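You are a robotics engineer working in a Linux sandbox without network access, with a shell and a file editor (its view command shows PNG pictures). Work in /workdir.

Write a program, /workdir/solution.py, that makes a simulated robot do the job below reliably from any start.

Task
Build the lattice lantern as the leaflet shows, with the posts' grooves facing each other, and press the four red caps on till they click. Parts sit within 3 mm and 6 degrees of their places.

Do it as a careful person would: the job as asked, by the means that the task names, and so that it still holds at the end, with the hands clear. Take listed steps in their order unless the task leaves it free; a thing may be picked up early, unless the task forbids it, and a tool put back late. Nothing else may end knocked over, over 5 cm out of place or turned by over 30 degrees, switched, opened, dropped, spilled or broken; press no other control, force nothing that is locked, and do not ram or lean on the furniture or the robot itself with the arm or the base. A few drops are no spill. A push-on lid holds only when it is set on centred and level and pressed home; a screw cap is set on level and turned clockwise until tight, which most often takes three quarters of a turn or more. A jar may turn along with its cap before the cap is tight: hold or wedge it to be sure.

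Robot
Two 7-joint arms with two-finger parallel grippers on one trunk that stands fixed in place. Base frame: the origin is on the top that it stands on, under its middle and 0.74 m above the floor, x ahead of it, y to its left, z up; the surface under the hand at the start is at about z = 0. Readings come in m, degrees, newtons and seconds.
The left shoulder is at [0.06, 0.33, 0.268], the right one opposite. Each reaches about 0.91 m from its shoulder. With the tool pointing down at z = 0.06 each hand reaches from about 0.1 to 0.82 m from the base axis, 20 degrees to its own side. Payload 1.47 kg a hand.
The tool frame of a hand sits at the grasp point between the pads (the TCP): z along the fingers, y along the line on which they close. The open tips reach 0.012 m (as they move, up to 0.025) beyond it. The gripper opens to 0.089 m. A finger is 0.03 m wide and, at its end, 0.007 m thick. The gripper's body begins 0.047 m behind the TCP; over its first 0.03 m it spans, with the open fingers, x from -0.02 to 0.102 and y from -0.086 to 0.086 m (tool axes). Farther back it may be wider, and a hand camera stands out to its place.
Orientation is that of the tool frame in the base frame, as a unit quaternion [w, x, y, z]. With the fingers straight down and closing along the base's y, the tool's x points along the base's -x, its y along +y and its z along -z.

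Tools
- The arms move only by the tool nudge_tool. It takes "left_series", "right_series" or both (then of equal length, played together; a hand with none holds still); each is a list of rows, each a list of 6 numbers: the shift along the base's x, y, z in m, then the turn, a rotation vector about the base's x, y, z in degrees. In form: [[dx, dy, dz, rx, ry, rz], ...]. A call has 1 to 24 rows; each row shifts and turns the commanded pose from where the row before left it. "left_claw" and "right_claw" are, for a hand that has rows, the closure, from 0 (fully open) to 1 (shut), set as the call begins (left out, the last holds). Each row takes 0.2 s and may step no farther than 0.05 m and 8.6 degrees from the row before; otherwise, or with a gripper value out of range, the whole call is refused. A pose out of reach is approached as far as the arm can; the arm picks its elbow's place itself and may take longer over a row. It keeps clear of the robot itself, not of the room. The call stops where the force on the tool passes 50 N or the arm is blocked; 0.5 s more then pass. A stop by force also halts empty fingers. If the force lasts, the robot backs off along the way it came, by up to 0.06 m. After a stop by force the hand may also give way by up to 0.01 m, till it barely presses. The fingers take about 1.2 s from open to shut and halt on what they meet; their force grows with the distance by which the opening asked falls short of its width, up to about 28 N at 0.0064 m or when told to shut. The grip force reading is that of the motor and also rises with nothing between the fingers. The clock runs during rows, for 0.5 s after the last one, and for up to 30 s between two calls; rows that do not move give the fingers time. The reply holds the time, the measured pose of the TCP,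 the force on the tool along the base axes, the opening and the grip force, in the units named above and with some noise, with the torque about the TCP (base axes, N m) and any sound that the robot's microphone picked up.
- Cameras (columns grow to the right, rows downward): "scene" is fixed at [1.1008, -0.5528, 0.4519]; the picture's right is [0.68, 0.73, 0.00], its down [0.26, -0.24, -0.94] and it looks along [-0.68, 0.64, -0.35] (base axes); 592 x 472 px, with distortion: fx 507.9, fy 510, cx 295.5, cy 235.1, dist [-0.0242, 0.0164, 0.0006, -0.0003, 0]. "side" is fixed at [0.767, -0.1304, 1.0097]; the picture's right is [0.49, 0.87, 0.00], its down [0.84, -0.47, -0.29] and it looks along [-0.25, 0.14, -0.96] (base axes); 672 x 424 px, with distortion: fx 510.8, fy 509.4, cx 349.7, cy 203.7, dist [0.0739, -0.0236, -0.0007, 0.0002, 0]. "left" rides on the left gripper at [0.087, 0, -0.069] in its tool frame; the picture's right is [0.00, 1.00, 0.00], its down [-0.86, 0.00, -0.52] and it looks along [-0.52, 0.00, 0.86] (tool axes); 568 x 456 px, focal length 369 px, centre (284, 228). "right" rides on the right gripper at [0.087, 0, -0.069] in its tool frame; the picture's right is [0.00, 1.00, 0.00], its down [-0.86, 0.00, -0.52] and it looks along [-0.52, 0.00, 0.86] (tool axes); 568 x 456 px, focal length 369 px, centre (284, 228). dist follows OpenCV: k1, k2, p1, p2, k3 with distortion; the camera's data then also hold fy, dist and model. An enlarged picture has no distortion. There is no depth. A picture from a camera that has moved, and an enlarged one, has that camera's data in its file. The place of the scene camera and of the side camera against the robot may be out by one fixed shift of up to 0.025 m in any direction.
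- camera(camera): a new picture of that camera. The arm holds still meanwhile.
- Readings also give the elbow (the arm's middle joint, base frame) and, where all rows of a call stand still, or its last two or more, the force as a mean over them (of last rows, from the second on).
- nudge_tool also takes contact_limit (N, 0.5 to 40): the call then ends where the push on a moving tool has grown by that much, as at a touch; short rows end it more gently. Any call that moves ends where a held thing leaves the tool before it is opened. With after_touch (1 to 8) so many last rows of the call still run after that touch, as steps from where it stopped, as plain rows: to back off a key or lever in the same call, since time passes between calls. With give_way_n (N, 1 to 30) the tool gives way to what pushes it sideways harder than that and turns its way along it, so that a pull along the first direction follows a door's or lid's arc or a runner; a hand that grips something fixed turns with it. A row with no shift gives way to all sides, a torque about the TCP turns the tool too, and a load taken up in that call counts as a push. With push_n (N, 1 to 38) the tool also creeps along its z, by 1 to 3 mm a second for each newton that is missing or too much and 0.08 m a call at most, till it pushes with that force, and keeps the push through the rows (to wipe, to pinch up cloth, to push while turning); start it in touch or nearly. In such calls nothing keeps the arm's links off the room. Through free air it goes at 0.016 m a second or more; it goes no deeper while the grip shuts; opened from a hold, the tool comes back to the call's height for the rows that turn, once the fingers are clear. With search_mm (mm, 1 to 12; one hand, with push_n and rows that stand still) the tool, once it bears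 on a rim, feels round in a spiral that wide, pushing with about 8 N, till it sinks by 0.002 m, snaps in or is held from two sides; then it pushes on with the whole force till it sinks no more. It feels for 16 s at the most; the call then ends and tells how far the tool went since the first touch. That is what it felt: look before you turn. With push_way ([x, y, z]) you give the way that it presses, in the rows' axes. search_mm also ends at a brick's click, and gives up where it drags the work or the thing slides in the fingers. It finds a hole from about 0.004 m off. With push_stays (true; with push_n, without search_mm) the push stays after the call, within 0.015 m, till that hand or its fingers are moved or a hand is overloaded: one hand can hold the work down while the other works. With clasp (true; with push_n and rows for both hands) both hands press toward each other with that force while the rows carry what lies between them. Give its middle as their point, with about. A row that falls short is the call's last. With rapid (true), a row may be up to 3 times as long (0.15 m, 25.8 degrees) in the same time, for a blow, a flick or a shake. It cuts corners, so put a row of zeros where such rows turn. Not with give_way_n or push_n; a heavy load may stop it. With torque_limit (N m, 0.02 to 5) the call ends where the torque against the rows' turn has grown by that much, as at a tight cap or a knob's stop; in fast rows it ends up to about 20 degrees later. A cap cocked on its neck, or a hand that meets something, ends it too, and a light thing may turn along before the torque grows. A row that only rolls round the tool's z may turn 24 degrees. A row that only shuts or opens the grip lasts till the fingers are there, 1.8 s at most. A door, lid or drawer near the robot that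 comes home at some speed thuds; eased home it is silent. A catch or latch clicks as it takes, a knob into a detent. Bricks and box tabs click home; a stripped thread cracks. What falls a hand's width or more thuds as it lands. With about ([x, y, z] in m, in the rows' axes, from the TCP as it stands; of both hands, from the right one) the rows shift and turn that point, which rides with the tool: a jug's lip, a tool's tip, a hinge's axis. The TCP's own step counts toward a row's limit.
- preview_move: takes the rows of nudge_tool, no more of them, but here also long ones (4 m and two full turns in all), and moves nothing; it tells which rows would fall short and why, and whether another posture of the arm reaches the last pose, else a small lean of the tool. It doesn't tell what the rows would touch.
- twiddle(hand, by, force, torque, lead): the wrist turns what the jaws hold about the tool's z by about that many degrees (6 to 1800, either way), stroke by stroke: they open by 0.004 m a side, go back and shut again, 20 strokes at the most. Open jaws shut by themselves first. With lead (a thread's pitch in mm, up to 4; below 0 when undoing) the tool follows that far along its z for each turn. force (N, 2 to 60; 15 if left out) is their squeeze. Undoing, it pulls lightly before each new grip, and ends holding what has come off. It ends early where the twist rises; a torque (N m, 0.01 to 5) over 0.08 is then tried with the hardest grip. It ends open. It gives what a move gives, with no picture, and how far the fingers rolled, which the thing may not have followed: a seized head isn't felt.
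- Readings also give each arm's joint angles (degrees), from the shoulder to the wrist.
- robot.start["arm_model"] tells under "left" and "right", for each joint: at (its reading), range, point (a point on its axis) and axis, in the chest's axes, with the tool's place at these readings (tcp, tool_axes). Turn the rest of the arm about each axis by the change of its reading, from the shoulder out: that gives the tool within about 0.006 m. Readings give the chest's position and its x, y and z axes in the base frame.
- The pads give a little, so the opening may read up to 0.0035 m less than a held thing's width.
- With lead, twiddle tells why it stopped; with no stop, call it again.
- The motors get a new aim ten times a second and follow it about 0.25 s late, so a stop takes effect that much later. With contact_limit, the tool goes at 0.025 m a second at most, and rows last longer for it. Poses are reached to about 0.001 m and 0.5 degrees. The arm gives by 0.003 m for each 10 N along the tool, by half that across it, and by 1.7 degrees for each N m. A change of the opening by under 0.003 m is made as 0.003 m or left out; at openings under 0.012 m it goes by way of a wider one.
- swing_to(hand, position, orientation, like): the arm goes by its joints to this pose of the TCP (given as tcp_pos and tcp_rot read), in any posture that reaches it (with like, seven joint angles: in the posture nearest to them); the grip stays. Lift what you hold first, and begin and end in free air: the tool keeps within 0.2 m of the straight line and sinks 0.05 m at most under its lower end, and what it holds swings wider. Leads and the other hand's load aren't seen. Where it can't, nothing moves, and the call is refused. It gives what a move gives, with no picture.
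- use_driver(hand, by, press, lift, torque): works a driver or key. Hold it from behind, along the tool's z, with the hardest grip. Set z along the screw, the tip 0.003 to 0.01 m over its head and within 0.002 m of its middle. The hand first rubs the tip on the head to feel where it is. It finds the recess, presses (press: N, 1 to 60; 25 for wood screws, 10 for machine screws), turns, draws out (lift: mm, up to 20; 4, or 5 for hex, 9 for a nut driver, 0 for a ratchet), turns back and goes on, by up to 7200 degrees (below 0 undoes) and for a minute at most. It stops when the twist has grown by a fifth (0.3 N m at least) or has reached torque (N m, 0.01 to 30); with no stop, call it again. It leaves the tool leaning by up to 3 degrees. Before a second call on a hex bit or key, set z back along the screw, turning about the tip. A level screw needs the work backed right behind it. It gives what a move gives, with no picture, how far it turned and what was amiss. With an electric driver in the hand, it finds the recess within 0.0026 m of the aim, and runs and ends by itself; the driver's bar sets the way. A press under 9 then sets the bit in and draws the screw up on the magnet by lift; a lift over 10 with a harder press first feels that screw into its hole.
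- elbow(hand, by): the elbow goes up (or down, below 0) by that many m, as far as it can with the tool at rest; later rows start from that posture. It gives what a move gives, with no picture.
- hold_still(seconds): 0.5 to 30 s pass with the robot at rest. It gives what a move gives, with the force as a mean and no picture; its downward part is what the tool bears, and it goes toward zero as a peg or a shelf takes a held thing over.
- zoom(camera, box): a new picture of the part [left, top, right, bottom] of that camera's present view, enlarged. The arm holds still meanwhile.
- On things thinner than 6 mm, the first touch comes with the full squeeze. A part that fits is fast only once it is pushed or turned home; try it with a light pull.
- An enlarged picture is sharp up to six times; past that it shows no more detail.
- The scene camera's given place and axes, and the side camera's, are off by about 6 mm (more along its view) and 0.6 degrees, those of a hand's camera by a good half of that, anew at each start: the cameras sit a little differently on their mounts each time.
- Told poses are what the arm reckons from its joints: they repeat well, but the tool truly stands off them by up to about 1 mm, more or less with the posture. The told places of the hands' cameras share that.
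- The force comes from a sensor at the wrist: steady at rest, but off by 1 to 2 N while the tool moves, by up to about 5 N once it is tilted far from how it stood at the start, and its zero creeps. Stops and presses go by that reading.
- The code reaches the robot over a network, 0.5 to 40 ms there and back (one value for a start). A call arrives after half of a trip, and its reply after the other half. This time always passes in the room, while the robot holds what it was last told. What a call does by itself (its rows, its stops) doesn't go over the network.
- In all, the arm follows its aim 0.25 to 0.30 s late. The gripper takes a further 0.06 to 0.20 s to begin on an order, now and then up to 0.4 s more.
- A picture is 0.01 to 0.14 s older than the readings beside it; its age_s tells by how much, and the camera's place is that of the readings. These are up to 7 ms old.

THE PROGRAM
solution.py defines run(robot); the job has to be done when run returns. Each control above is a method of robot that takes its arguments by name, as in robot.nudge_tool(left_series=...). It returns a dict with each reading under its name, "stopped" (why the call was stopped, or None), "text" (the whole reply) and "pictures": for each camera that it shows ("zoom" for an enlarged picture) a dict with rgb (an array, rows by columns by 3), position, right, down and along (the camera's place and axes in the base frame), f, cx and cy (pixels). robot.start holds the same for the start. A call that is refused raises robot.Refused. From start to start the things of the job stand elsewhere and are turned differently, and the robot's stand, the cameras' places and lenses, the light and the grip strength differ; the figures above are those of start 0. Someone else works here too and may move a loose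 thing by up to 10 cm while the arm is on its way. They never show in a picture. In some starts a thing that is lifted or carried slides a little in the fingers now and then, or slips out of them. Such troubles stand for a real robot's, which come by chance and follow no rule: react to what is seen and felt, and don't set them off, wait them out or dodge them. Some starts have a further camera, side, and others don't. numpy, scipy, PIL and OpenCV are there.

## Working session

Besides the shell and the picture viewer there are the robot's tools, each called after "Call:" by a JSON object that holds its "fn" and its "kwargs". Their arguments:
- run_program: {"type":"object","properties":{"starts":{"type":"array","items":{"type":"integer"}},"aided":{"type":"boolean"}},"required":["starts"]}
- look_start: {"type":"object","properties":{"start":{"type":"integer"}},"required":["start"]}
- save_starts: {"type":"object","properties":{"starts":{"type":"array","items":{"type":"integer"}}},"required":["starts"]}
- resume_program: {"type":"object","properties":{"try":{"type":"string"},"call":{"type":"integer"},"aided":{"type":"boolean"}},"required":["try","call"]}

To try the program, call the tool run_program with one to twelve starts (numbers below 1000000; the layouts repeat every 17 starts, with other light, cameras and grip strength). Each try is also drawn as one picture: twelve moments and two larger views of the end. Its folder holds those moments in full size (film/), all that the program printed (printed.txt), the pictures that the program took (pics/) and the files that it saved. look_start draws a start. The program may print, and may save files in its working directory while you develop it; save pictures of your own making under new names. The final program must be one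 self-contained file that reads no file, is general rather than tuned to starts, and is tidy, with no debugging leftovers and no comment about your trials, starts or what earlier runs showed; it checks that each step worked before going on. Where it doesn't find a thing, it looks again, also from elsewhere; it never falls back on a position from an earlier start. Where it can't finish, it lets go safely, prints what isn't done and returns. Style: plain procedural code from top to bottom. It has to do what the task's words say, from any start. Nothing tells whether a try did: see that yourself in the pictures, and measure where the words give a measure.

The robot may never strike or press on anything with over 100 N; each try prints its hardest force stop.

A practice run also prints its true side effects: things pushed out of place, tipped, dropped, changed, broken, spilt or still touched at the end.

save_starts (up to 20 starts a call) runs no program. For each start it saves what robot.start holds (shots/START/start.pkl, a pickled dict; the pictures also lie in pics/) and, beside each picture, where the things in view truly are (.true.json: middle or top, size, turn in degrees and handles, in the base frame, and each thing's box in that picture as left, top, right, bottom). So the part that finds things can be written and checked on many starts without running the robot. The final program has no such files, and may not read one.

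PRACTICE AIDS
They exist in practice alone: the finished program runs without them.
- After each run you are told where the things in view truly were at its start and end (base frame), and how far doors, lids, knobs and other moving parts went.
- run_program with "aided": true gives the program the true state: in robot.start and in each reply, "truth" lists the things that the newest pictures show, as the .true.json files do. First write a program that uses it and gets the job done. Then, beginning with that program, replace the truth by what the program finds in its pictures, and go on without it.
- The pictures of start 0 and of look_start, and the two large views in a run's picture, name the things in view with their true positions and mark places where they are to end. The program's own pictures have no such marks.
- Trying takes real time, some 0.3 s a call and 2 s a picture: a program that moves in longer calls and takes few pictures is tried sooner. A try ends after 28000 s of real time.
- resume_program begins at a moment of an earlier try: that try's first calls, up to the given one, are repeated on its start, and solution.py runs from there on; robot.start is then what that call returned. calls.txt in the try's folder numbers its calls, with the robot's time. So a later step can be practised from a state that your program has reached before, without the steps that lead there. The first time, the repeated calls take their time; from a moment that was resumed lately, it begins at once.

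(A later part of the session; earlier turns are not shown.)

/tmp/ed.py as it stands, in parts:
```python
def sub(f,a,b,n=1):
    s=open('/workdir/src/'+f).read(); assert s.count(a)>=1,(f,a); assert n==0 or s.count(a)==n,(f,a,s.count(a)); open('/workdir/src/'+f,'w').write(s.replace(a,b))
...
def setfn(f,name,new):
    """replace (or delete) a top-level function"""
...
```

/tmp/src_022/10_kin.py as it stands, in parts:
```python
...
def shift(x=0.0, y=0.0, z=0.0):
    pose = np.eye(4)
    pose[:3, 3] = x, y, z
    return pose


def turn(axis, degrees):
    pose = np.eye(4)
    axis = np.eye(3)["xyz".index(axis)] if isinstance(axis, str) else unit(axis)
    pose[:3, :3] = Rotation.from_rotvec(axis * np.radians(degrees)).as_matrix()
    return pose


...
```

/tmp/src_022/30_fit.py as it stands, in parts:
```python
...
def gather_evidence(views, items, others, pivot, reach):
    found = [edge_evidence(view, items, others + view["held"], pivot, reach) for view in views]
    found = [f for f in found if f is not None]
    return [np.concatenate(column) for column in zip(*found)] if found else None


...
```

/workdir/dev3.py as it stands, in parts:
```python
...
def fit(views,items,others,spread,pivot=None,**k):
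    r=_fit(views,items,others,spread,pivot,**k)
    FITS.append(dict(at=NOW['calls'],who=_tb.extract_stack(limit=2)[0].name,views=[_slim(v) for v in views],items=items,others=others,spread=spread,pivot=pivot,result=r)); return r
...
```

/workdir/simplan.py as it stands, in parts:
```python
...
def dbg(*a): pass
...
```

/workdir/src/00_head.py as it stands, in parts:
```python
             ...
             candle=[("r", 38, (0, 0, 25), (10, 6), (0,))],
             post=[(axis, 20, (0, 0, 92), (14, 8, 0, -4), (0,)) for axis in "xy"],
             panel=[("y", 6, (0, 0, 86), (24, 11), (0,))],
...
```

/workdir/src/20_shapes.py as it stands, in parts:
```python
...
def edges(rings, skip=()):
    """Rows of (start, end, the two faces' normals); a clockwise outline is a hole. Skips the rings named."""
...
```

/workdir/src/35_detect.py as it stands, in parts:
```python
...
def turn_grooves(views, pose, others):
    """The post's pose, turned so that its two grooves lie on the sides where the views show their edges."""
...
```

```bash
cd /workdir && cat src/65_measure.py src/70_steps.py
```

```text
# ---------------------------------------------------------------- measuring from close by

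def look_twice(hand, points):
    """Two pictures, enlarged to these points, from a little to either side of where the hand is."""
    middle, views = tool(hand), []
    for side in (1, -1):
        poses = (middle @ shift(y=side * reach) for reach in (0.025, 0.012))
        glide(hand, next((pose for pose in poses if can_slide(hand, pose)), middle))
        views.append(snap(hand, points))
    return views


def around(kind, pose, margin):
    """The corners of a box round the part."""
    corners = SHAPES[kind]["corners"]
    return carry(pose, box_corners(np.array([[corners.min(axis=0) - margin, corners.max(axis=0) + margin]]))[0])


def like(kind, pose, old):
    """The pose, turned in one of the ways that leave the part as it is, so that it comes nearest to an old one."""
    flips = [np.eye(4)] + [shift(z=2 * SHAPES[kind]["middle"][2]) @ turn("x", 180)] * (kind in ("rail", "panel"))
    yaws = range(0, 360, 1 if kind in ROUND else STEPS[kind]["same"])
    return max((pose @ flip @ turn("z", yaw) for flip in flips for yaw in yaws), key=lambda p: np.vdot(p[:3, :3], old[:3, :3]))


def apart(kind, a, b):
    """The distance between the middles of a part at two poses, and the angle between them."""
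    middle = shift(*SHAPES[kind]["middle"])
    return gap(a @ middle, like(kind, b, a) @ middle)


def home_of(kind, seat, pose):
    """The pose, in the base's frame, in which a part that is turned about like this fills a seat."""
    return inv(loose("base")[0]["pose"]) @ like(kind, free_seats(kind)[seat][0], pose)


def measure_part(hand, part):
    """Measures the part in front of the hand."""
    kind, pose = part["kind"], part["pose"]
    views = look_twice(hand, around(kind, pose, 0.014))
    near = shift(*carry(pose, SHAPES[kind]["middle"])) @ turn("z", heading(ROOM["mat"]))
    poses = find(views, kind, 1, standing(part), near, (0.01, 0.01), [(pose, 0)], [(near, (0.02, 0.02, 0.008))])
    dbg("measured", kind, mmdeg(pose), "->", *map(mmdeg, poses), versus(kind, poses))  #DBG
    if not poses:
        ROOM["doubted"].append((kind, pose))
        raise Lost(f"the {kind} is not where it was")
    part["pose"] = like(kind, poses[0], pose)


def inspect(part):
    """Measures a part from close by, from wherever a hand can see it."""
    part["inspected"] = True
    middle = carry(part["pose"], SHAPES[part["kind"]]["middle"])
    choices = [(hand, aimed(hand, middle, 0.2, yaw, pitch)) for hand in HANDS for yaw in range(0, 360, 45) for pitch in (0, 25)]
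    map_room("left", part, parked=True)
    hand = go_to(choices, [2 * (not in_sight(hand, pose, middle)) for hand, pose in choices])
    if hand:
        measure_part(hand, part)


def snap_lantern(points):
    """The fixed camera's view of these points, placed by the lantern's edges. It comes in a list, which may be empty."""
    if not ROOM["scene"]["placed"]:
        return []
    view = snap_scene(points)
    held = [(arm["held"]["kind"], tool(hand) @ arm["hold"]) for hand, arm in ARMS.items() if arm["held"]]
    motion, support, _ = fit([view], [(part["kind"], part["pose"]) for part in built()], standing(*built()) + held,
                             (1.5, 1.5, 1.5, 0.01, 0.01, 0.01))
    dbg("  scene", mmdeg(motion), support)  #DBG
    return [dict(view, pose=inv(motion) @ view["pose"]) if support > 0.4 else view]


def measure_hold(hand, below):
    """Measures how the part, held over a point, sits between the fingers. Returns whether it could be seen."""
    arm = ARMS[hand]
    kind = arm["held"]["kind"]
    box = around(kind, tool(hand) @ arm["hold"], 0.015)
    views = [dict(snap(hand, box), held=[]), *snap_lantern(np.r_[box, below + 0.05 * STAR])]
    pose, pads = views[0]["tool"] @ arm["hold"], views[0]["tool"] @ shift(z=0.012)
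    down = pads[:3, 1] * pads[2, 1] - [0, 0, 1]
    slips = [*(0.6 * SAG * pads[:3, :3] @ [x, 0, z] for x, z in product((0, 1, -1), repeat=2)), SAG * down]
    narrow, wide = (1, 0.5, 2, 0.7, 2, 1.5), (5, 1, 5, 1.5, 8, 4)
    tries = [(pose, narrow, 0)] + [(shift(*slip) @ pose, wide, 0.12) for slip in slips]
    fits = scored_fits(views, kind, standing(), tries, pads)
    motion, support, _ = fit(views, [(kind, fits[0]["pose"])], standing(), narrow, pads)
    dbg("hold", kind, *[(mmdeg(inv(pads) @ f["pose"] @ inv(pose) @ pads), round(2 - float(f["cost"]), 2), round(float(f["support"]), 2)) for f in fits[:2]], mmdeg(inv(pads) @ motion @ pads), support, versus(kind, [pose, motion @ fits[0]["pose"]]))  #DBG
    if support < 0.4:
        return False
    arm["hold"] = inv(views[0]["tool"]) @ motion @ fits[0]["pose"]
    distance, angle = apart(kind, pose, motion @ fits[0]["pose"])
    if distance > 0.006 or angle > 5:
        raise Setback(f"the {kind} has slid in the fingers")
    return True


def anchors(kind, goal):
    """The built parts that a seat is made of, each with the point where the new part first meets it."""
    corners, found = SHAPES[kind]["corners"], []
    for part in built():
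        if part["kind"] == STEPS[kind]["host"]:
            middle = carry(inv(goal), part["pose"][:3, 3])[:2]
            nearest = np.clip(middle, corners.min(axis=0)[:2], corners.max(axis=0)[:2])
            mouth = corners[:, 2].min() + STEPS[kind]["depth"]
            found.append((norm(middle - nearest), part, carry(goal, [*nearest, mouth])))
    return [(part, point) for distance, part, point in found if distance < min(entry[0] for entry in found) + 0.02]


def sight_of(hand, pose, hosts):
    """How many points on the hosts' edges, near their anchors, the camera would see from this tool pose."""
    arm = ARMS[hand]
    view = mount_view(dict(arm["lens"], camera=hand, tool=pose, width=NOW[hand + "_width"]))
    parts = [part for part, _ in hosts]
    others = standing(*parts) + [(arm["held"]["kind"], pose @ arm["hold"])]
    points = visible_edges(view, [(part["kind"], part["pose"]) for part in parts], others, 10000)[0]
    return sum(np.sqrt(np.sum(norm(points - anchor, axis=1) < 0.05)) for _, anchor in hosts)


def measure_lantern(views):
    """Moves all that is built to where the views show it. Returns whether they do."""
    parts, base = built(), loose("base")[0]["pose"]
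    level = shift(z=MAT_TOP - base[2, 3])
    items, pivot = [(part["kind"], level @ part["pose"]) for part in parts], level @ base @ shift(z=0.026)
    fits = [fit(views, items, standing(*parts), (wide, wide, 1, 0.02, 0.02, 0.7 * wide), pivot) for wide in (1.5, 6)]
    motion, support, _ = fits[int(fits[1][1] > fits[0][1] + 0.1)]
    dbg("lantern", *[(mmdeg(inv(pivot) @ f[0] @ pivot), round(float(f[1]), 2)) for f in fits])  #DBG
    for part in parts if support > 0.35 else []:
        part["pose"] = motion @ level @ part["pose"]
    return support > 0.35


def measure_seat(hand, kind, goal):
    """Where a seat, thought to be at goal, truly is, from pictures taken with the part held over it."""
    base = loose("base")[0]
    home, hosts = inv(base["pose"]) @ goal, anchors(kind, goal)
    poses = [tool(hand) @ shift(z=-back) for back in (0.05, 0.1)]
    poses = [tool(hand)] + [pose for pose in poses if can_slide(hand, pose, 0.01)]
    sights = np.array([sight_of(hand, pose, hosts) for pose in poses])
    glide(hand, poses[np.argmax(sights >= 0.8 * sights.max())])
    whole = STEPS[kind]["host"] in ("base", "frame")
    points = [around(part["kind"], part["pose"], 0) if whole else anchor + 0.03 * STAR for part, anchor in hosts]
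    views = [snap(hand, np.concatenate(points)), *look_twice(hand, np.concatenate(points))]
    if not measure_lantern(views):
        measure_hold(hand, goal[:3, 3])
        raise Lost("the lantern is not where it was")
    goal = base["pose"] @ home
    planned, seen = [], []
    for part, anchor in anchors(kind, goal):
        motion = np.eye(4)
        if part is not base:
            change, support, _ = fit(views, [(part["kind"], part["pose"])], standing(part), (1, 1, 0.5, 0.3, 0.3, 2), shift(*anchor))
            part["pose"] = change @ part["pose"] if support > 0.4 else part["pose"]
            motion = like(part["kind"], part["pose"], base["pose"] @ part["home"]) @ inv(base["pose"] @ part["home"])
            dbg("  host", part["kind"], mmdeg(shift(*-anchor) @ change @ shift(*anchor)), support, "total", mmdeg(shift(*-anchor) @ motion @ shift(*anchor)), versus(part["kind"], [part["pose"]]))  #DBG
        planned.extend(anchor + 0.003 * np.r_[np.eye(3)[:2], -np.eye(3)[:2]])
        seen.extend(carry(motion, planned[-4:]))
    before, after = np.mean(planned, axis=0), np.mean(seen, axis=0)
    spin = np.vdot((planned - before) @ [1, 1j, 0], (seen - after) @ [1, 1j, 0])
    dbg("seat", kind, "sights", sights, "moved", (after - before) * 1000, np.angle(spin, deg=True), "base", versus("base", [base["pose"]]))  #DBG
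    return shift(*after) @ turn("z", np.angle(spin, deg=True)) @ shift(*-before) @ goal


def measure_fit(hand, part, home):
    """How far a part that the hand has just left is from its seat: sideways, upwards and by its turn."""
    kind, base = part["kind"], loose("base")[0]
    map_room(hand)
    if box_room(tool(hand), hand_boxes(FULL_OPENING)) > 0.005:
        open_to(hand, FULL_OPENING)
    views = look_twice(hand, around(kind, base["pose"] @ home, 0.015))
    measure_lantern(views)
    goal, spread = base["pose"] @ home, (1.5, 1.5, 2, 1.5, 1.5, 2)
    views += snap_lantern(around(kind, goal, 0.04))
    fits = scored_fits(views, kind, standing(part), [(goal, spread, 0), (part["pose"], spread, 0.05), (goal, LEANING, 0.2)])
    part["pose"] = turn_grooves(views, fits[0]["pose"], standing(part)) if kind == "post" else fits[0]["pose"]
    off = carry(part["pose"], SHAPES[kind]["middle"]) - carry(goal, SHAPES[kind]["middle"])
    dbg("seated", kind, off * 1000, apart(kind, goal, part["pose"])[1], [(round(2 - float(f["cost"]), 2), round(float(f["support"]), 2), f["handicap"]) for f in fits], versus(kind, [part["pose"]]))  #DBG
    if fits[0]["support"] < 0.35:
        raise Lost(f"the {kind} is not seen in its seat")
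    return norm(off[:2]), off[2], apart(kind, goal, part["pose"])[1]


# ---------------------------------------------------------------- taking and fitting a part

def push_on(hand):
    """The force on the tool at rest."""
    nudge(hand, [[0] * 6] * 2)
    return np.array(NOW[hand + "_contact_force"])


def advance(hand, pose, limit, speed=0.025):
    """Moves to a pose, but stops at a push of limit newtons. Returns how far short of the pose the tool ends."""
    start = tool(hand)
    slide(hand, pose, speed, contact_limit=limit)
    return (pose - tool(hand))[:3, 3] @ unit((pose - start)[:3, 3])


def withdraw(hand, distance=BACK):
    """Draws the hand back along its fingers."""
    slide(hand, tool(hand) @ shift(z=-distance), 0.06)


def lift(hand, height):
    """Raises the hand by up to this much, as far as the arm reaches."""
    for rise in np.arange(height, 0.005, -0.02):
        joints, spare = solve_arm(hand, shift(z=rise) @ tool(hand), joints_now(hand))
        if spare[0] > -2 and arm_room(hand, joints)[0] > 0.005:
            return slide(hand, shift(z=rise) @ tool(hand), 0.06)


def fetch(way):
    """Takes a part in the way planned."""
    hand, part = way["hand"], way["part"]
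    arm, kind, planned = ARMS[hand], part["kind"], part["pose"]
    dbg("FETCH", kind, hand, "seat", way["seat"], "cost", way["cost"], "hold", mmdeg(way["hold"]), "open", way["opening"])  #DBG
    take_turn(hand)
    open_to(hand, FULL_OPENING)
    with shunning(hand, planned @ way["grab"]):
        travel(hand, planned @ way["grab"] @ shift(z=-BACK), way["joints"])
        measure_part(hand, part)
    grab = part["pose"] @ way["grab"]
    map_room(hand, part)
    distance, angle = apart(kind, planned, part["pose"])
    if (distance > 0.012 or angle > 12 or box_room(grab, swept_hand(way["opening"])) < 0.001
            or floor_room(grab, hand_boxes(way["width"])) < 0.0003):
        raise Setback(f"the {kind} lies otherwise than it seemed")
    glide(hand, grab @ shift(z=-BACK))
    open_to(hand, way["opening"])
    try:
        with shunning(hand, grab):
            close_in(hand, part, grab, way)
    except Setback:
        ROOM["fumbled"].append((kind, part["pose"]))
        open_to(hand, way["opening"])
        slide(hand, grab @ shift(z=-BACK), 0.06)
        raise
    arm.update(held=part, hold=way["hold"], width=way["width"], seat=way["seat"], tries=0)
    PARTS[:] = [known for known in PARTS if known is part or "seat" in known
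                or overlap((known["kind"], known["pose"]), (kind, part["pose"])) < 0.2]
    lift(hand, next((rise for rise in np.arange(0.07, 0.2, 0.02) if hand_room(hand, shift(z=rise) @ grab) > 0.018), 0.2))


def close_in(hand, part, grab, way):
    """Brings the open fingers round a part, after a last look at it, and shuts them."""
    kind = part["kind"]
    glide(hand, grab @ shift(z=-0.045))
    view = snap(hand, around(kind, part["pose"], 0.006))
    motion, support, _ = fit([view], [(kind, part["pose"])], standing(part), (1.5, 1.5, 0.5, 0.5, 0.5, 2))
    dbg("last look", apart(kind, part["pose"], motion @ part["pose"])[0] * 1000, support)  #DBG
    if support < 0.3 or apart(kind, part["pose"], motion @ part["pose"])[0] > 0.003:
        raise Setback(f"the {kind} has moved")
    if advance(hand, grab @ shift(z=-0.004), 5) > 0.002 or advance(hand, grab, 5, 0.008) > 0.002:
        raise Setback(f"the fingers met something beside the {kind}")
    nudge(hand, [[0] * 6], **{hand + "_claw": 1.0})
    dbg("gripped", NOW[hand + "_width"], "off", step_to(hand, grab) * [1e3, 1e3, 1e3, 1, 1, 1], NOW[hand + "_contact_force"])  #DBG
    if not -0.0035 < NOW[hand + "_width"] - way["width"] < 0.0035 + way["jam"]:
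        raise Setback(f"the fingers did not close on the {kind} as they should")


def drag(part, way):
    """Draws a part along under the tips of the shut fingers."""
    hand, touch, (corner, end) = way["hand"], way["touch"], way["path"]
    dbg("DRAG", hand, mmdeg(touch), corner * 1000, end * 1000, way["cost"])  #DBG
    ARMS[hand]["shunned"].append(touch)
    take_turn(hand)
    open_to(hand, 0)
    travel(hand, touch @ shift(z=-BACK), way["joints"])
    if advance(hand, touch @ shift(z=-0.008), 4) > 0.002 or advance(hand, touch @ shift(z=0.006), 2, 0.004) < 0.0015:
        withdraw(hand)
        raise Lost(f"the {part['kind']} is not felt where it was seen")
    dbg("touched", step_to(hand, touch) * 1000)  #DBG
    for leg in (corner, end - corner):
        count = int(np.ceil(norm(leg) / 0.006))
        if count:
            nudge(hand, [[0] * 6] + [[*leg / count, 0, 0, 0]] * count, push_n=6, push_way=[0, 0, -1])
            dbg("leg", step_to(hand, touch) * 1000, NOW[hand + "_contact_force"])  #DBG
    withdraw(hand)
    part["pose"] = shift(*end) @ part["pose"]
    inspect(part)


def let_go(hand):
    """Opens the fingers as far as there is room for and draws them back."""
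    arm = ARMS[hand]
    arm["held"]["pose"] = tool(hand) @ arm["hold"]
    widths = [min(arm["width"] + play, FULL_OPENING) for play in (0.024, 0.014, RELEASE)]
    open_to(hand, next((width for width in widths if box_room(tool(hand), swept_hand(width)) > 0.002), widths[-1]))
    arm["held"] = None
    withdraw(hand)


def feel_in(hand, kind, goal):
    """Lowers the held part into its seat's mouth, trying a little to each side where it lands on the rim."""
    arm, depth = ARMS[hand], STEPS[kind]["depth"]
    for x, y in TRIALS[(arm["tries"] - 1) % len(TRIALS)]:
        aim = shift(*goal[:3, :3] @ [x, y, 0] * STEPS[kind]["play"]) @ goal @ inv(arm["hold"])
        for above in (0.008, 0.004, 0.002):
            if advance(hand, shift(z=depth + above) @ aim, 4, 0.025 if above > 0.005 else 0.01) > 0.0025:
                raise Setback(f"the {kind} met something above its seat")
        free = push_on(hand)
        off = step_to(hand, shift(z=depth + 0.002) @ aim) * [1e3, 1e3, 1e3, 1, 1, 1]  #DBG
        short = advance(hand, shift(z=depth - 0.006) @ aim, 3, 0.003)
        dbg("feel", (x, y), "off", off, "sunk", 6 - short * 1000, "force", push_on(hand) - free, (np.array(NOW[hand + "_moment"]) * 100))  #DBG
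        if short < 0.003:
            return aim, free
        slide(hand, shift(z=0.006) @ tool(hand), 0.03)
    raise Setback(f"the {kind} did not go in")


def push_home(hand, kind, aim, free, rise):
    """Lowers a part that has entered its seat until it is home, or as far as the fingers may go."""
    end = shift(z=rise if rise else -0.0015) @ aim
    while tool(hand)[2, 3] > end[2, 3] + 0.007:
        if advance(hand, shift(z=max(tool(hand)[2, 3] - end[2, 3] - 0.03, 0.004)) @ end, 8) > 0.0015:
            break
    for limit in (5, 15, 30):
        short = advance(hand, end, limit, 0.005)
        push = push_on(hand)[2] - free[2]
        dbg("push", limit, "short", short * 1000, "force", np.array(NOW[hand + "_contact_force"]) - free)  #DBG
        if short < 0.0026:
            break
    nudge(hand, [[0, 0, max(push, 0) / STIFFNESS, 0, 0, 0]])


def press(part, home):
    """Presses a part down from above with shut fingers. Returns the hand, and how far above its seat the part ends."""
    kind, goal = part["kind"], loose("base")[0]["pose"] @ home
    top = [0, dict(cup=0.0226, frame=0.055).get(kind, 0), SHAPES[kind]["corners"][:, 2].max()]
    poses = np.array([shift(*carry(part["pose"], top)) @ pointing(heading(goal) + yaw) @ shift(z=-finger_tip(0))
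                      for yaw in range(0, 360, 30)])
    ways = []
    for hand in HANDS:
        map_room(hand, part, parked=True)
        costs, (_, drawn, _) = access(hand, poses, 0.02)
        ways += [dict(hand=hand, pose=pose, joints=joints, cost=cost + np.abs(joints - joints_now(hand)).max() / 200)
                 for pose, joints, cost in zip(poses, drawn, costs) if box_room(pose, swept_hand(0)) > 0.003]
    way = min(ways, key=cost_of, default=dict(cost=np.inf))
    if way["cost"] == np.inf:
        raise Setback(f"the {kind} cannot be pressed")
    hand, pose = way["hand"], way["pose"]
    take_turn(hand)
    open_to(hand, 0)
    with shunning(hand, pose):
        travel(hand, pose @ shift(z=-BACK), way["joints"])
    for back in (0.025, 0.008):
        advance(hand, pose @ shift(z=-back), 5)
    free = push_on(hand)[2]
    for force in (18, 29, 38) if kind == "cap" else (18,):
        advance(hand, pose @ shift(z=0.03), max(force + free - push_on(hand)[2], 2), 0.004)
        dbg("stage", force, NOW[hand + "_contact_force"], NOW["clicks"])  #DBG
        if NOW["clicks"]:
            break
    proud = tool(hand)[2, 3] - finger_tip(0) - carry(goal, top)[2]
    dbg("pressed", kind, hand, "by", (pose[2, 3] - tool(hand)[2, 3]) * 1000, "proud", proud * 1000, push_on(hand), NOW["clicks"])  #DBG
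    slide(hand, pose @ shift(z=-BACK), 0.06)
    return hand, proud


def settle(hand, part, seat, home):
    """Checks a part in its seat, and presses it home if it is not. A cap is home once it has clicked."""
    kind = part["kind"]
    aside, proud, angle = measure_fit(hand, part, home)
    for _ in range(3):
        if aside > 0.005 or angle > 12 or (NOW["clicks"] if kind == "cap" else proud < 0.002):
            break
        hand, proud = press(part, home)
        if not NOW["clicks"]:
            aside, _, angle = measure_fit(hand, part, home)
    if kind == "cap" and NOW["clicks"]:
        part["pose"] = loose("base")[0]["pose"] @ home
    elif aside > 0.003 or proud > 0.002 or angle > 5:
        part["misfit"] = True
        raise Setback(f"the {kind} does not sit right")
    elif kind == "cap":
        print("A cap was pressed down fully, but no click was heard.")
    part.update(seat=seat, home=home)


def deliver(hand):
    """Builds the held part in, or lays it down where it can be taken better."""
    arm = ARMS[hand]
    part, kind = arm["held"], arm["held"]["kind"]
    take_turn(hand)
    ways = seating(hand, kind, arm["hold"], arm["width"]) if arm["seat"] is not None and arm["tries"] < 5 else {}
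    if not ways:
        return lay_down(hand)
    seat = arm["seat"] if arm["seat"] in ways else min(ways, key=lambda number: ways[number]["cost"])
    way, hover = ways[seat], shift(z=STEPS[kind]["depth"] + HOVER)
    home = home_of(kind, seat, way["goal"])
    arm["tries"] += 1
    dbg("DELIVER", kind, "seat", seat, "rise", way["rise"], "q", way["joints"].round())  #DBG
    with shunning(hand, way["goal"] @ inv(arm["hold"])):
        travel(hand, hover @ way["goal"] @ inv(arm["hold"]), way["joints"])
        goal = measure_seat(hand, kind, way["goal"])
        glide(hand, hover @ goal @ inv(arm["hold"]))
        if not measure_hold(hand, goal[:3, 3] + [0, 0, STEPS[kind]["depth"]]):
            arm["tries"] += 1
            raise Setback(f"the {kind} is not seen in the hand")
    NOW["clicks"] = 0
    try:
        push_home(hand, kind, *feel_in(hand, kind, goal), way["rise"])
    except Setback:
        lift(hand, HOVER)
        raise
    let_go(hand)
    settle(hand, part, seat, home)


def lay_down(hand):
    """Lays the held part on a free spot of the mat."""
    arm, way = ARMS[hand], stopover(hand)
    part = arm["held"]
    dbg("LAY DOWN", mmdeg(way["goal"]), way["rise"])  #DBG
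    map_room(hand)
    with shunning(hand, way["goal"] @ inv(arm["hold"])):
        travel(hand, shift(z=0.025 + HOVER) @ way["goal"] @ inv(arm["hold"]), way["joints"])
    measure_hold(hand, way["goal"][:3, 3])
    pose = shift(z=way["rise"]) @ way["goal"] @ inv(arm["hold"])
    advance(hand, shift(z=0.005) @ pose, 5)
    advance(hand, pose, 3, 0.005)
    ROOM["fumbled"].append((part["kind"], part["pose"]))
    arm["shunned"].append(part["pose"] @ inv(arm["hold"]))
    let_go(hand)
    part["pose"] = way["goal"]
```

```bash
cd /workdir && cat src/80_run.py dev3.py; cat /tmp/t5.py; cat story.sh
```

```text
# ---------------------------------------------------------------- the job

def holder():
    """The hand that holds a part, or None. A part that has left the fingers is looked for."""
    for hand, arm in ARMS.items():
        if arm["held"]:
            push_on(hand)
            if NOW[hand + "_width"] > max(arm["width"] / 3, 0.003):
                return hand
            part, arm["held"] = arm["held"], None
            PARTS[:] = [known for known in PARTS if known is not part]
            raise Lost(f"the {part['kind']} has left the fingers")
    return None


def to_do():
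    """The kinds of parts that are still to be built in, in the leaflet's order."""
    return [kind for kind in STEPS if sum(part["kind"] == kind for part in built()) < COUNTS[kind]]


def knocked_out(views, part):
    """Whether the views show a part, which merely stood in its seat, somewhere else."""
    kind, pose = part["kind"], part["pose"]
    near = shift(*carry(pose, SHAPES[kind]["middle"]))
    poses = find(views, kind, 1, standing(part), near, (0.2, 0.2), [(pose, -0.2)], [(near, (0.08, 0.08, 0.02))])
    return any(apart(kind, pose, found)[0] > 0.006 for found in poses)


def look_again(variant):
    """Surveys the work area anew, and finds the lantern and the loose parts in it."""
    views = survey(variant)
    if not measure_lantern(views):
        base = loose("base")[0]["pose"]
        for found in find(views, "base", 1, standing(*built()), ROOM["mat"], MAT_HALF):
            for part in built():
                part["pose"] = like("frame", found, base) @ inv(base) @ part["pose"]
    inside = [part for kind in ("cup", "candle") for part in built() if part["kind"] == kind]
    if all(part["kind"] != "panel" for part in built()):
        for part in dropwhile(lambda part: not knocked_out(views, part), inside):
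            dbg("KNOCKED OUT", part["kind"])  #DBG
            del part["seat"]
    kind = to_do()[0]
    NOW.setdefault("dbg surveys", {})[NOW["calls"]] = (kind, [_slim(v) for v in views], _copy.deepcopy(PARTS))  #DBG
    take_stock(views, sorted(STEPS, key=kind.__eq__), kind)


def work_on(kind):
    """Does the next thing that brings a part of this kind nearer to its seat."""
    hand = holder()
    if hand:
        return deliver(hand)
    if not loose(kind):
        raise Lost(f"no {kind} is seen")
    for part, (seat, goals) in product(loose(kind), free_seats(kind).items()):
        distance, angle = apart(kind, goals[0], part["pose"])
        if distance < 0.006 and angle < 10 and "misfit" not in part:
            home = home_of(kind, seat, part["pose"])
            part.update(pose=like(kind, part["pose"], goals[0]), misfit=True)
            NOW["clicks"] = 0
            return settle(press(part, home)[0], part, seat, home)
    way, stuck = choose(kind)
    for part in loose(kind):
        on_table = carry(part["pose"], SHAPES[kind]["corners"])[:, 2].min() < MAT_TOP / 2
        if "inspected" not in part and (on_table or any(part is one for one in stuck)):
            return inspect(part)
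    for part in stuck:
        plan = dragging(part)
        if plan:
            return drag(part, plan)
    if way is None:
        raise Lost(f"no {kind} can be gripped where it lies")
    fetch(way)


def build():
    """Fits the parts in their order, until all are in or the attempts for one kind are used up."""
    attempts = {kind: 20 + 8 * COUNTS[kind] for kind in STEPS}
    lost, surveys = False, 0
    while to_do() and attempts[to_do()[0]]:
        attempts[to_do()[0]] -= 1
        try:
            if lost:
                look_again(surveys)
                lost, surveys = False, surveys + 1
            work_on(to_do()[0])
        except Setback as setback:
            print(f"Trying again: {setback}.")
            dbg("SETBACK", setback)  #DBG
            lost = isinstance(setback, Lost)


def stand_clear():
    """Lays down what a hand still holds, and parks both arms."""
    for _ in range(4):
        with suppress(Setback):
            hand = holder()
            if hand:
                take_turn(hand)
                lay_down(hand)
    for hand in HANDS * 2:
        with suppress(Setback):
            park(hand)


def run(robot):
    try:
        get_ready(robot)
        build()
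    except Setback as setback:
        print(f"Giving up: {setback}.")
    stand_clear()
    print(f"Not done: {', '.join(to_do())}." if to_do() else "The lantern is built.")



# ================= development only
import pickle, time as _time, traceback as _tb
np.set_printoptions(precision=1,suppress=True,linewidth=220)
NOW['calls']=0; FITS=[]; CALLS=[]; EVENTS=[]
def mmdeg(T):
    x=untwist(T); return '(%.1f %.1f %.1f|%.2f %.2f %.2f)'%(*(x[:3]*1e3),*np.degrees(x[3:]))
def dbg(*a):
    if a[0]=='SETBACK': NOW['setbacks']=NOW.get('setbacks',0)+1
    with open('dbg.txt','a') as f: print('[%d %.0fs]'%(NOW['calls'],NOW.get('time_s',0)),*[round(float(x),4) if isinstance(x,(float,np.floating)) else x for x in a],file=f)
_KIND={'oak lantern base':'base','red candle cup':'cup','battery candle':'candle','grooved walnut post':'post','lattice panel':'panel','maple rail':'rail','oak top frame':'frame'}
def versus(kind,poses):
    out=''
    for p in poses:
        m=carry(p,SHAPES[kind]['middle']); ts=[t for t in NOW.get('truth',[]) if _KIND.get(t['name'])==kind and 'centre' in t]
        if ts:
            t=min(ts,key=lambda t:norm(m-t['centre'])); out+=' vs truth %s yaw %.1f'%(((m-t['centre'])*1e3).round(1).tolist(),(heading(p)-t.get('yaw',0)+45)%90-45)
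    return out
_call=call
def call(name,**k):
    NOW['calls']+=1
    try: r=_call(name,**k)
    except Exception as e:
        dbg('REFUSED',name,e); NOW['calls']-=1; raise
    CALLS.append((NOW['calls'],name,k,{a:b for a,b in r.items() if a not in('pictures','arm_model')}))
    if 'truth' in r: NOW['truth']=r['truth']
    if r.get('stopped') and 'as much as was asked' not in r['stopped']: dbg('STOPPED',name,r['stopped'])
    for a in r:
        if 'sound' in a or 'heard' in a: dbg('SOUND',a,r[a])
    if name in('nudge_tool','swing_to') and 'left_joint angles' in r and 'left' in ARMS and 'tree' in ROOM:
        lf=[p for p in PARTS if p['kind']=='leaflet']
        if lf:
            d=norm(carry(lf[0]['pose'],SHAPES['leaflet']['skin'])[:,None]-arm_balls('left',joints_now('left'))[0][None],axis=2).min()-BALL
            if d<0.006: dbg('NEAR LEAFLET',d,joints_now('left'))
    return r
_fit=fit
def _slim(v): return {a:b for a,b in v.items() if a in('pose','f','centre','camera','hands','tool','width','held','call')}
def fit(views,items,others,spread,pivot=None,**k):
    r=_fit(views,items,others,spread,pivot,**k)
    FITS.append(dict(at=NOW['calls'],who=_tb.extract_stack(limit=2)[0].name,views=[_slim(v) for v in views],items=items,others=others,spread=spread,pivot=pivot,result=r)); return r
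import copy as _copy
SNAPS={}; MAXSET=8; RESUME=None
_holder=holder
def holder():
    SNAPS[NOW['calls']]=_copy.deepcopy((PARTS,{h:{k:v for k,v in a.items() if k!='lens'} for h,a in ARMS.items()},{k:v for k,v in ROOM.items() if k not in('tree','cloud','scene')}))
    dbg('-- checkpoint')
    return _holder()
_get_ready=get_ready
def get_ready(robot):
    global RESUME
    if robot.start['time_s']<0.5: return _get_ready(robot)
    def _t(r): return min(abs(float(l.split()[1])-robot.start['time_s']) for l in open('/workdir/runs/%s/calls.txt'%r[0]) if l.split()[0]==str(r[1]))
    RESUME=min(RESUME,key=_t); dbg('resume',RESUME,_t(RESUME))
    L=pickle.load(open('/workdir/runs/%s/log.pkl'%RESUME[0],'rb')); P,A,R=L['snaps'][RESUME[1]]; old='tones' not in L; R.setdefault('doubted',[]); R.setdefault('fumbled',[])
    if old:
        st=pickle.load(open('/workdir/shots/%s/start.pkl'%RESUME[0].split('start')[1],'rb')); L['scene']=dict(to_view(st['pictures']['scene']),error=np.eye(4)); L['tones']={h:A[h]['mat tone'] for h in A}; L['tones']['scene']=mat_tone([L['scene']['image']]); [a.setdefault('tries',0) for a in A.values()]; [L['arms'][h].update(lens=to_view(st['pictures'][h])) for h in A]
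    TONES.update(L['tones']); ROOM['scene']=L['scene']
    PARTS[:]=P; ARMS.update({h:dict(A[h],lens=L['arms'][h]['lens']) for h in A}); ROOM.update(R); NOW.update(robot.start,robot=robot,clicks=0,calls=RESUME[1]); make_shapes(); make_grips(); nudge('left',[[0]*6])
    if old: place_scene_camera()
    HOOK()
def HOOK(): pass
def dump():
    pickle.dump(dict(fits=FITS,calls=CALLS,arms=ARMS,parts=PARTS,mat=ROOM.get('mat'),snaps=SNAPS,tones=TONES,scene=ROOM.get('scene'),survey=NOW.get('dbg survey'),surveys=NOW.get('dbg surveys')),open('log.pkl','wb'))
_run=run
def run(robot):
    t=_time.time()
    try: _run(robot)
    except TestEnd: print('test ends')
    except Exception: print(_tb.format_exc())
    dump(); print('real',round(_time.time()-t),'cpu',round(_time.process_time()),'calls',NOW['calls'],'sim',NOW.get('time_s'))

# ---- practice only: let chosen parts fall on the way, to try the recovery
DROPS={}; _rng=None; _armed=[None]; SEED=0; LAST='roof'; AGAIN={}; SKIP=()
class TestEnd(Exception): pass
def _drop(hand):
    dbg('TEST DROP',ARMS[hand]['held']['kind'],mmdeg(tool(hand)@ARMS[hand]['hold']))
    nudge(hand,[[0]*6],**{hand+'_claw':max(0.,1-(ARMS[hand]['width']+0.03)/FULL_OPENING)}); nudge(hand,[[0]*6]*2); nudge(hand,[[0]*6],**{hand+'_claw':1.0})
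    raise Setback('test drop')
_fetch=fetch
def fetch(way):
    global _rng
    if _rng is None: _rng=np.random.default_rng(int(abs(ROOM['mat'][0,3]+ROOM['mat'][1,3])*1e7)+SEED)
    _fetch(way); k=way['part']['kind']; n=COUNTS[k]-len(free_seats(k)); hand=way['hand']
    if NOW.pop('again',0):
        for _ in range(60):
            p=tool(hand)@ARMS[hand]['hold']; low=carry(p,SHAPES[k]['corners'])[:,2].min()
            to=carry(ROOM['mat'],[_rng.uniform(-.12,.13),_rng.uniform(-.35,.35),_rng.uniform(.08,.16)-low+p[2,3]])
            pose=shift(*to)@turn('z',_rng.uniform(-60,60))@turn('x',_rng.uniform(-12,12))@turn('y',_rng.uniform(-12,12))@shift(*-p[:3,3])@tool(hand)
            if hand_room(hand,pose)>0.02:
                with suppress(Setback): travel(hand,pose); break
        _drop(hand)
    if k in DROPS and not isinstance(DROPS[k],list): DROPS[k]=sorted(_rng.choice(COUNTS[k],DROPS[k],replace=False).tolist())
    if DROPS.get(k) and n>=DROPS[k][0] and way['seat'] is not None: DROPS[k].pop(0); _armed[0]=hand
_travel=travel
def travel(hand,pose,joints=None):
    if _armed[0]==hand and ARMS[hand]['held'] and joints is not None:
        _armed[0]=None; stops=route(hand,joints_now(hand),joints)
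        if stops:
            pts=[joints_now(hand)]+stops; P=chain(ARMS[hand],pts)[:,7,:3,3]; d=np.r_[0,np.cumsum(norm(np.diff(P,axis=0),axis=1)+1e-3)]; u=_rng.uniform(0.02,0.9)*d[-1]
            for i in range(1,len(pts)):
                q=pts[i] if d[i]<u else pts[i-1]+(pts[i]-pts[i-1])*(u-d[i-1])/(d[i]-d[i-1])
                swing(hand,q,chain(ARMS[hand],q)[0,7])
                if d[i]>=u: break
            _drop(hand)
    return _travel(hand,pose,joints)
_work_on=work_on; _to_do=to_do
def to_do(): return [k for k in _to_do() if k not in SKIP]
def work_on(kind):
    global SKIP
    if NOW.get('kind')!=kind: NOW['setbacks']=0; NOW['kind']=kind
    if list(STEPS).index(kind)>list(STEPS).index(LAST): raise TestEnd()
    if NOW['setbacks']>MAXSET:
        dbg('TEST FAILED',kind)
        if not DROPS or kind=='post' or any(a['held'] for a in ARMS.values()): raise TestEnd()
        SKIP+=(kind,)+dict(cup=('candle',),panel=('rail',),frame=('cap','roof')).get(kind,()); return
    n=len(built()); r=_work_on(kind)
    if len(built())>n:
        NOW['setbacks']=0
        if not free_seats(kind) and AGAIN.get(kind):   # take one out again and drop it once more
            AGAIN[kind]-=1; ps=[p for p in built() if p['kind']==kind]; p=ps[_rng.integers(len(ps))]; del p['seat']; p['misfit']=True; NOW['again']=1; dbg('TEST AGAIN',kind)
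    return r
_print=print
def print(*a,**k):
    if 'file' in k or not (DROPS and a and str(a[0]).startswith('Trying')): _print(*a,**k)
exec(open('/workdir/logv.py').read())
def dbg(*a): pass
def borne_out(views, kind, pose, others):
    evidence = gather_evidence(views, [(kind, pose)], others, pose, 4)
    if not evidence: return 0
    _, strength, offset, _, pixel = evidence
    strength = (strength * (np.abs(offset) < np.maximum(0.0005 / pixel, 1)[:, None])).max(axis=1)
    return (strength - 0.3).sum() / (len(strength) + 15)
import re
for r in sys.argv[1:]:
    L=open_log(r); out=[]
    for l in open(RUN+'/dbg.txt'):
        m=re.match(r'\[(\d+) .*measured post .*-> \((.*)\)',l); s=re.match(r'\[(\d+) .*seated post',l)
        if not(m or s): continue
        n=int((m or s)[1]); F=[f for f in fits_at(n,'scored_fits') if f['items'][0][0]=='post']
        if m: x=np.array(re.split('[ |]',m[2]),float); p=twist(np.r_[x[:3]/1e3,np.radians(x[3:])])
        else: f=max(F,key=lambda f:f['result'][1]); p=f['result'][0]@f['items'][0][1]
        V=[full(v) for v in F[0]['views']]; O=F[0]['others']; sc=[]
        for q in (p,p@shift(z=0.118)@turn('x',180)):
            q=fit(V,[('post',q)],O,(0.5,0.5,0.5,0.3,0.3,0.3))[0]@q
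            sc.append(max(borne_out(V,'ends',q@turn('z',0),O),-9))
        out.append('%d%s %d/%d'%(n,'S' if s else 'U' if p[2,2]>.9 else 'L',sc[0]*100,sc[1]*100))
    print(r,'  '.join(out),flush=True)
#!/bin/sh
# short story of each try of a batch
for d in /workdir/runs/$1*; do echo "== ${d##*/}"; grep 'TEST\|SETBACK\|LAY DOWN\|DRAG\|seated\|KNOCKED\|STOPPED\|NEAR\|pressed' $d/dbg.txt | grep -v 'test drop' | sed -e 's/ [0-9]*s\]/]/' -e 's/ seated \([a-z]*\).*/ +\1/' -e 's/SETBACK //' -e 's/the [a-z]* has left the fingers/left/' -e 's/ pressed \([a-z]*\).*/ p/' -e 's/\.[0-9]*\([ |)]\)/\1/g' | cut -c1-${2:-70} | tr '\n' ' '; echo; done
```

```bash
cd /workdir && cp -r src /tmp/src_023 && cat > /tmp/e1.py <<'EOF'
exec(open('/tmp/ed.py').read())
setfn('35_detect.py','turn_grooves','''
def borne_out(views, kind, pose, others):
    """How well the views show the edges of a shape at this pose: above 0 if they are there."""
    evidence = gather_evidence(views, [(kind, pose)], others, pose, 4)
    if evidence is None:
        return 0
    _, strength, offset, _, pixel = evidence
    strength = (strength * (np.abs(offset) < np.maximum(0.0005 / pixel, 1)[:, None])).max(axis=1)
    return (strength - 0.3).sum() / (len(strength) + 15)


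def turn_post(views, pose, others):
    """The post's pose, turned so that its pin, its tenon and its two grooves lie where the views show their edges."""
    ends = [fit(views, [("post", end)], others, (0.5, 0.5, 0.5, 0.3, 0.3, 0.3))[0] @ end
            for end in (pose, pose @ shift(z=0.118) @ turn("x", 180))]
    same, flipped = (borne_out(views, "ends", end, others) for end in ends)
    pose = ends[1] if flipped > max(same + 0.08, 0.03) else pose
    grooves = np.array([borne_out(views, "groove", pose @ turn("z", 90 * side), others) for side in range(4)])
    dbg("   ends", round(same * 100), round(flipped * 100), "grooves", (grooves * 100).round())  #DBG
    return pose @ turn("z", 90 * np.argmax(grooves + np.roll(grooves, -1)))
''')
sub('35_detect.py','turn_grooves(','turn_post(')
sub('65_measure.py','turn_grooves(','turn_post(')
sub('00_head.py','post=[(axis, 20, (0, 0, 92), (14, 8, 0, -4), (0,)) for axis in "xy"],','post=[(axis, 20, (0, 0, z), (14, 8, 0, -4), (0,)) for z in (92, 59, 26) for axis in "xy"],')
EOF
python /tmp/e1.py; cat logv.py | head -60; cat simplan.py | head -50
```

```text
exec(open('/workdir/off.py').read())
def dbg(*a): print(*a)
def mmdeg(T):
    x=untwist(T); return '(%.1f %.1f %.1f|%.2f %.2f %.2f)'%(*(x[:3]*1e3),*np.degrees(x[3:]))
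def open_log(run):
    global LOG,RUN
    RUN=run if '/' in run else sorted(glob.glob('/workdir/runs/%s*'%run))[-1]
    LOG=pickle.load(open(RUN+'/log.pkl','rb')); ARMS.update(LOG['arms']); TONES.update(LOG.get('tones') or {h:ARMS[h]['mat tone'] for h in HANDS}); ROOM['mat']=LOG['mat']; _V.clear(); return LOG
_V={}
def picfile(n):
    fs=sorted(glob.glob(RUN+'/pics/*.png'),key=lambda f:int(f.split('/')[-1].split('_')[0])); fs=[f for f in fs if not f.split('/')[-1].startswith('000')]
    pics=[c[0] for c in LOG['calls'] if c[1] in('camera','zoom')]
    return fs[pics.index(n)+len(fs)-len(pics)]
def full(v):
    v=dict(v); v['image']=np.float32(cv2.imread(picfile(v['call']))[...,::-1])
    v.setdefault('camera',v.get('hand'))
    if v['camera']=='scene':
        v['clear']=np.ones(v['image'].shape[:2],np.float32)
        for T,w in v['hands']:
            for c in carry(T,box_corners(hand_boxes(w))): blank_out(v,c)
        return v
    a=ARMS[v['camera']]; keep=a['mount']; a['mount']=inv(v['tool'])@v['pose']; mount_view(v); a['mount']=keep
    return v
def calls(a=0,b=10**9):
    for n,name,k,r in LOG['calls']:
        if a<=n<=b:
            h=k.get('hand') or k.get('camera') or ('left' if 'left_series' in k else 'right')
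            s=''
            if name=='nudge_tool':
                R=np.array(k[h+'_series']); s='%d rows sum %s'%(len(R),np.r_[R.sum(0)[:3]*1e3,R.sum(0)[3:]].round(1).tolist())+''.join(' %s=%s'%(x,np.round(y,3)) for x,y in k.items() if 'series' not in x)
            if name=='swing_to': s='like %s'%np.round(k['like']).astype(int).tolist()
            if h+'_tcp_pos' in r: s+=' -> %s F%s M%s w%.1f'%((np.array(r[h+'_tcp_pos'])*1e3).round(1).tolist(),r[h+'_contact_force'],r[h+'_moment'],r[h+'_width']*1e3)+(' q%s'%np.round(r[h+'_joint angles']).astype(int).tolist() if name=='swing_to' else '')
            print(n,name[:5],h[0],s,(r.get('stopped') or '')[-60:])
def fits_at(n,who=None): return [f for f in LOG['fits'] if f['at']==n and (who is None or f['who']==who)]
def show(f,s=1,crop=None,moved=True):
    items=[(k,(f['result'][0] if moved else np.eye(4))@p) for k,p in f['items']]
    return [draw(full(v),items,f['others']+v['held'],s=s,crop=crop) for v in f['views']]
def restore(n):
    import copy
    P,A,R=copy.deepcopy(LOG['snaps'][n]); PARTS[:]=P; [ARMS[h].update(A[h]) for h in A]; ROOM.update(R); ROOM['scene']=LOG.get('scene')
    for c in LOG['calls']:
        if c[0]<=n: NOW.update(c[3])
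    if 'grips' not in SHAPES['cup']: make_grips()
def versus(*a): return ''
# offline: plan the whole build on a logged survey
exec(open('/workdir/logv.py').read())
def dbg(*a): pass
make_grips()
def load(run):
    open_log(run); V=[full(v) for v in LOG['survey']]
    st=pickle.load(open('/workdir/shots/1/start.pkl','rb'))
    for h in HANDS:
        ARMS[h].update(read_arm(st,h),shunned=[],held=None,calibrated=True)
        NOW[h+'_joint angles']=ARMS[h]['rest']*ARMS[h]['sign']; NOW[h+'_width']=FULL_OPENING
    PARTS[:]=[]; ROOM['unknown up to']=0; ROOM['doubted']=[]; ROOM['fumbled']=[]; take_stock(V,tuple(COUNTS)); return V
def pitch(T): return round(np.degrees(np.arccos(-T[2,2])))
def simulate():
  for kind in STEPS:
    while free_seats(kind):
        t=time.time()
        if not loose(kind): print(kind,'missing'); break
        w=choose(kind)[0]; t=time.time()-t
        if w is None:
            print(kind,'NO PICK',[mmdeg(p['pose']) for p in loose(kind)]); p=loose(kind)[0]; s,g=next(iter(free_seats(kind).items())); p.update(seat=s,pose=g[0]); continue
        h,p=w['hand'],w['part']; g=p['pose']@w['grab']; A=ARMS[h]
        map_room(h,parked=True); NOW[h+'_width']=FULL_OPENING; r0=route(h,A['rest'],w['joints'])
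        A.update(held=p,hold=w['hold'],width=w['width']); map_room(h,parked=True); NOW[h+'_width']=w['width']
        t2=time.time(); pl=seating(h,kind,w['hold'],w['width']).get(w['seat']) if w['seat'] is not None else stopover(h); t2=time.time()-t2
        if pl is None: print(kind,'NO PLACE'); s,gg=next(iter(free_seats(kind).items())); p.update(seat=s,pose=gg[0]); A['held']=None; continue
        for up in (0.15,0.12,0.09,0.06):
            j,sp=solve_arm(h,shift(z=up)@g,w['joints'])
            if sp[0]>0: break
        r1=route(h,j[0],pl['joints'])
        print('%s %s seat %s cost %.1f pitch %d>%d open %.0f rise %.0f routes %s %s q%s>%s %.1fs %.1fs'%(kind,h[0],w['seat'],w['cost'],pitch(g),pitch(pl['goal']@inv(w['hold'])),(w['opening']-w['width'])*1e3,pl['rise']*1e3,r0 and len(r0),r1 and len(r1),w['joints'].round().astype(int).tolist(),pl['joints'].round().astype(int).tolist(),t,t2))
        A['held']=None; p['pose']=squared(kind,pl['goal'])
        if w['seat'] is not None: p['seat']=w['seat']
if __name__=='__main__':
  for r in sys.argv[1:]:
    print('==',r); load(r); simulate()
```

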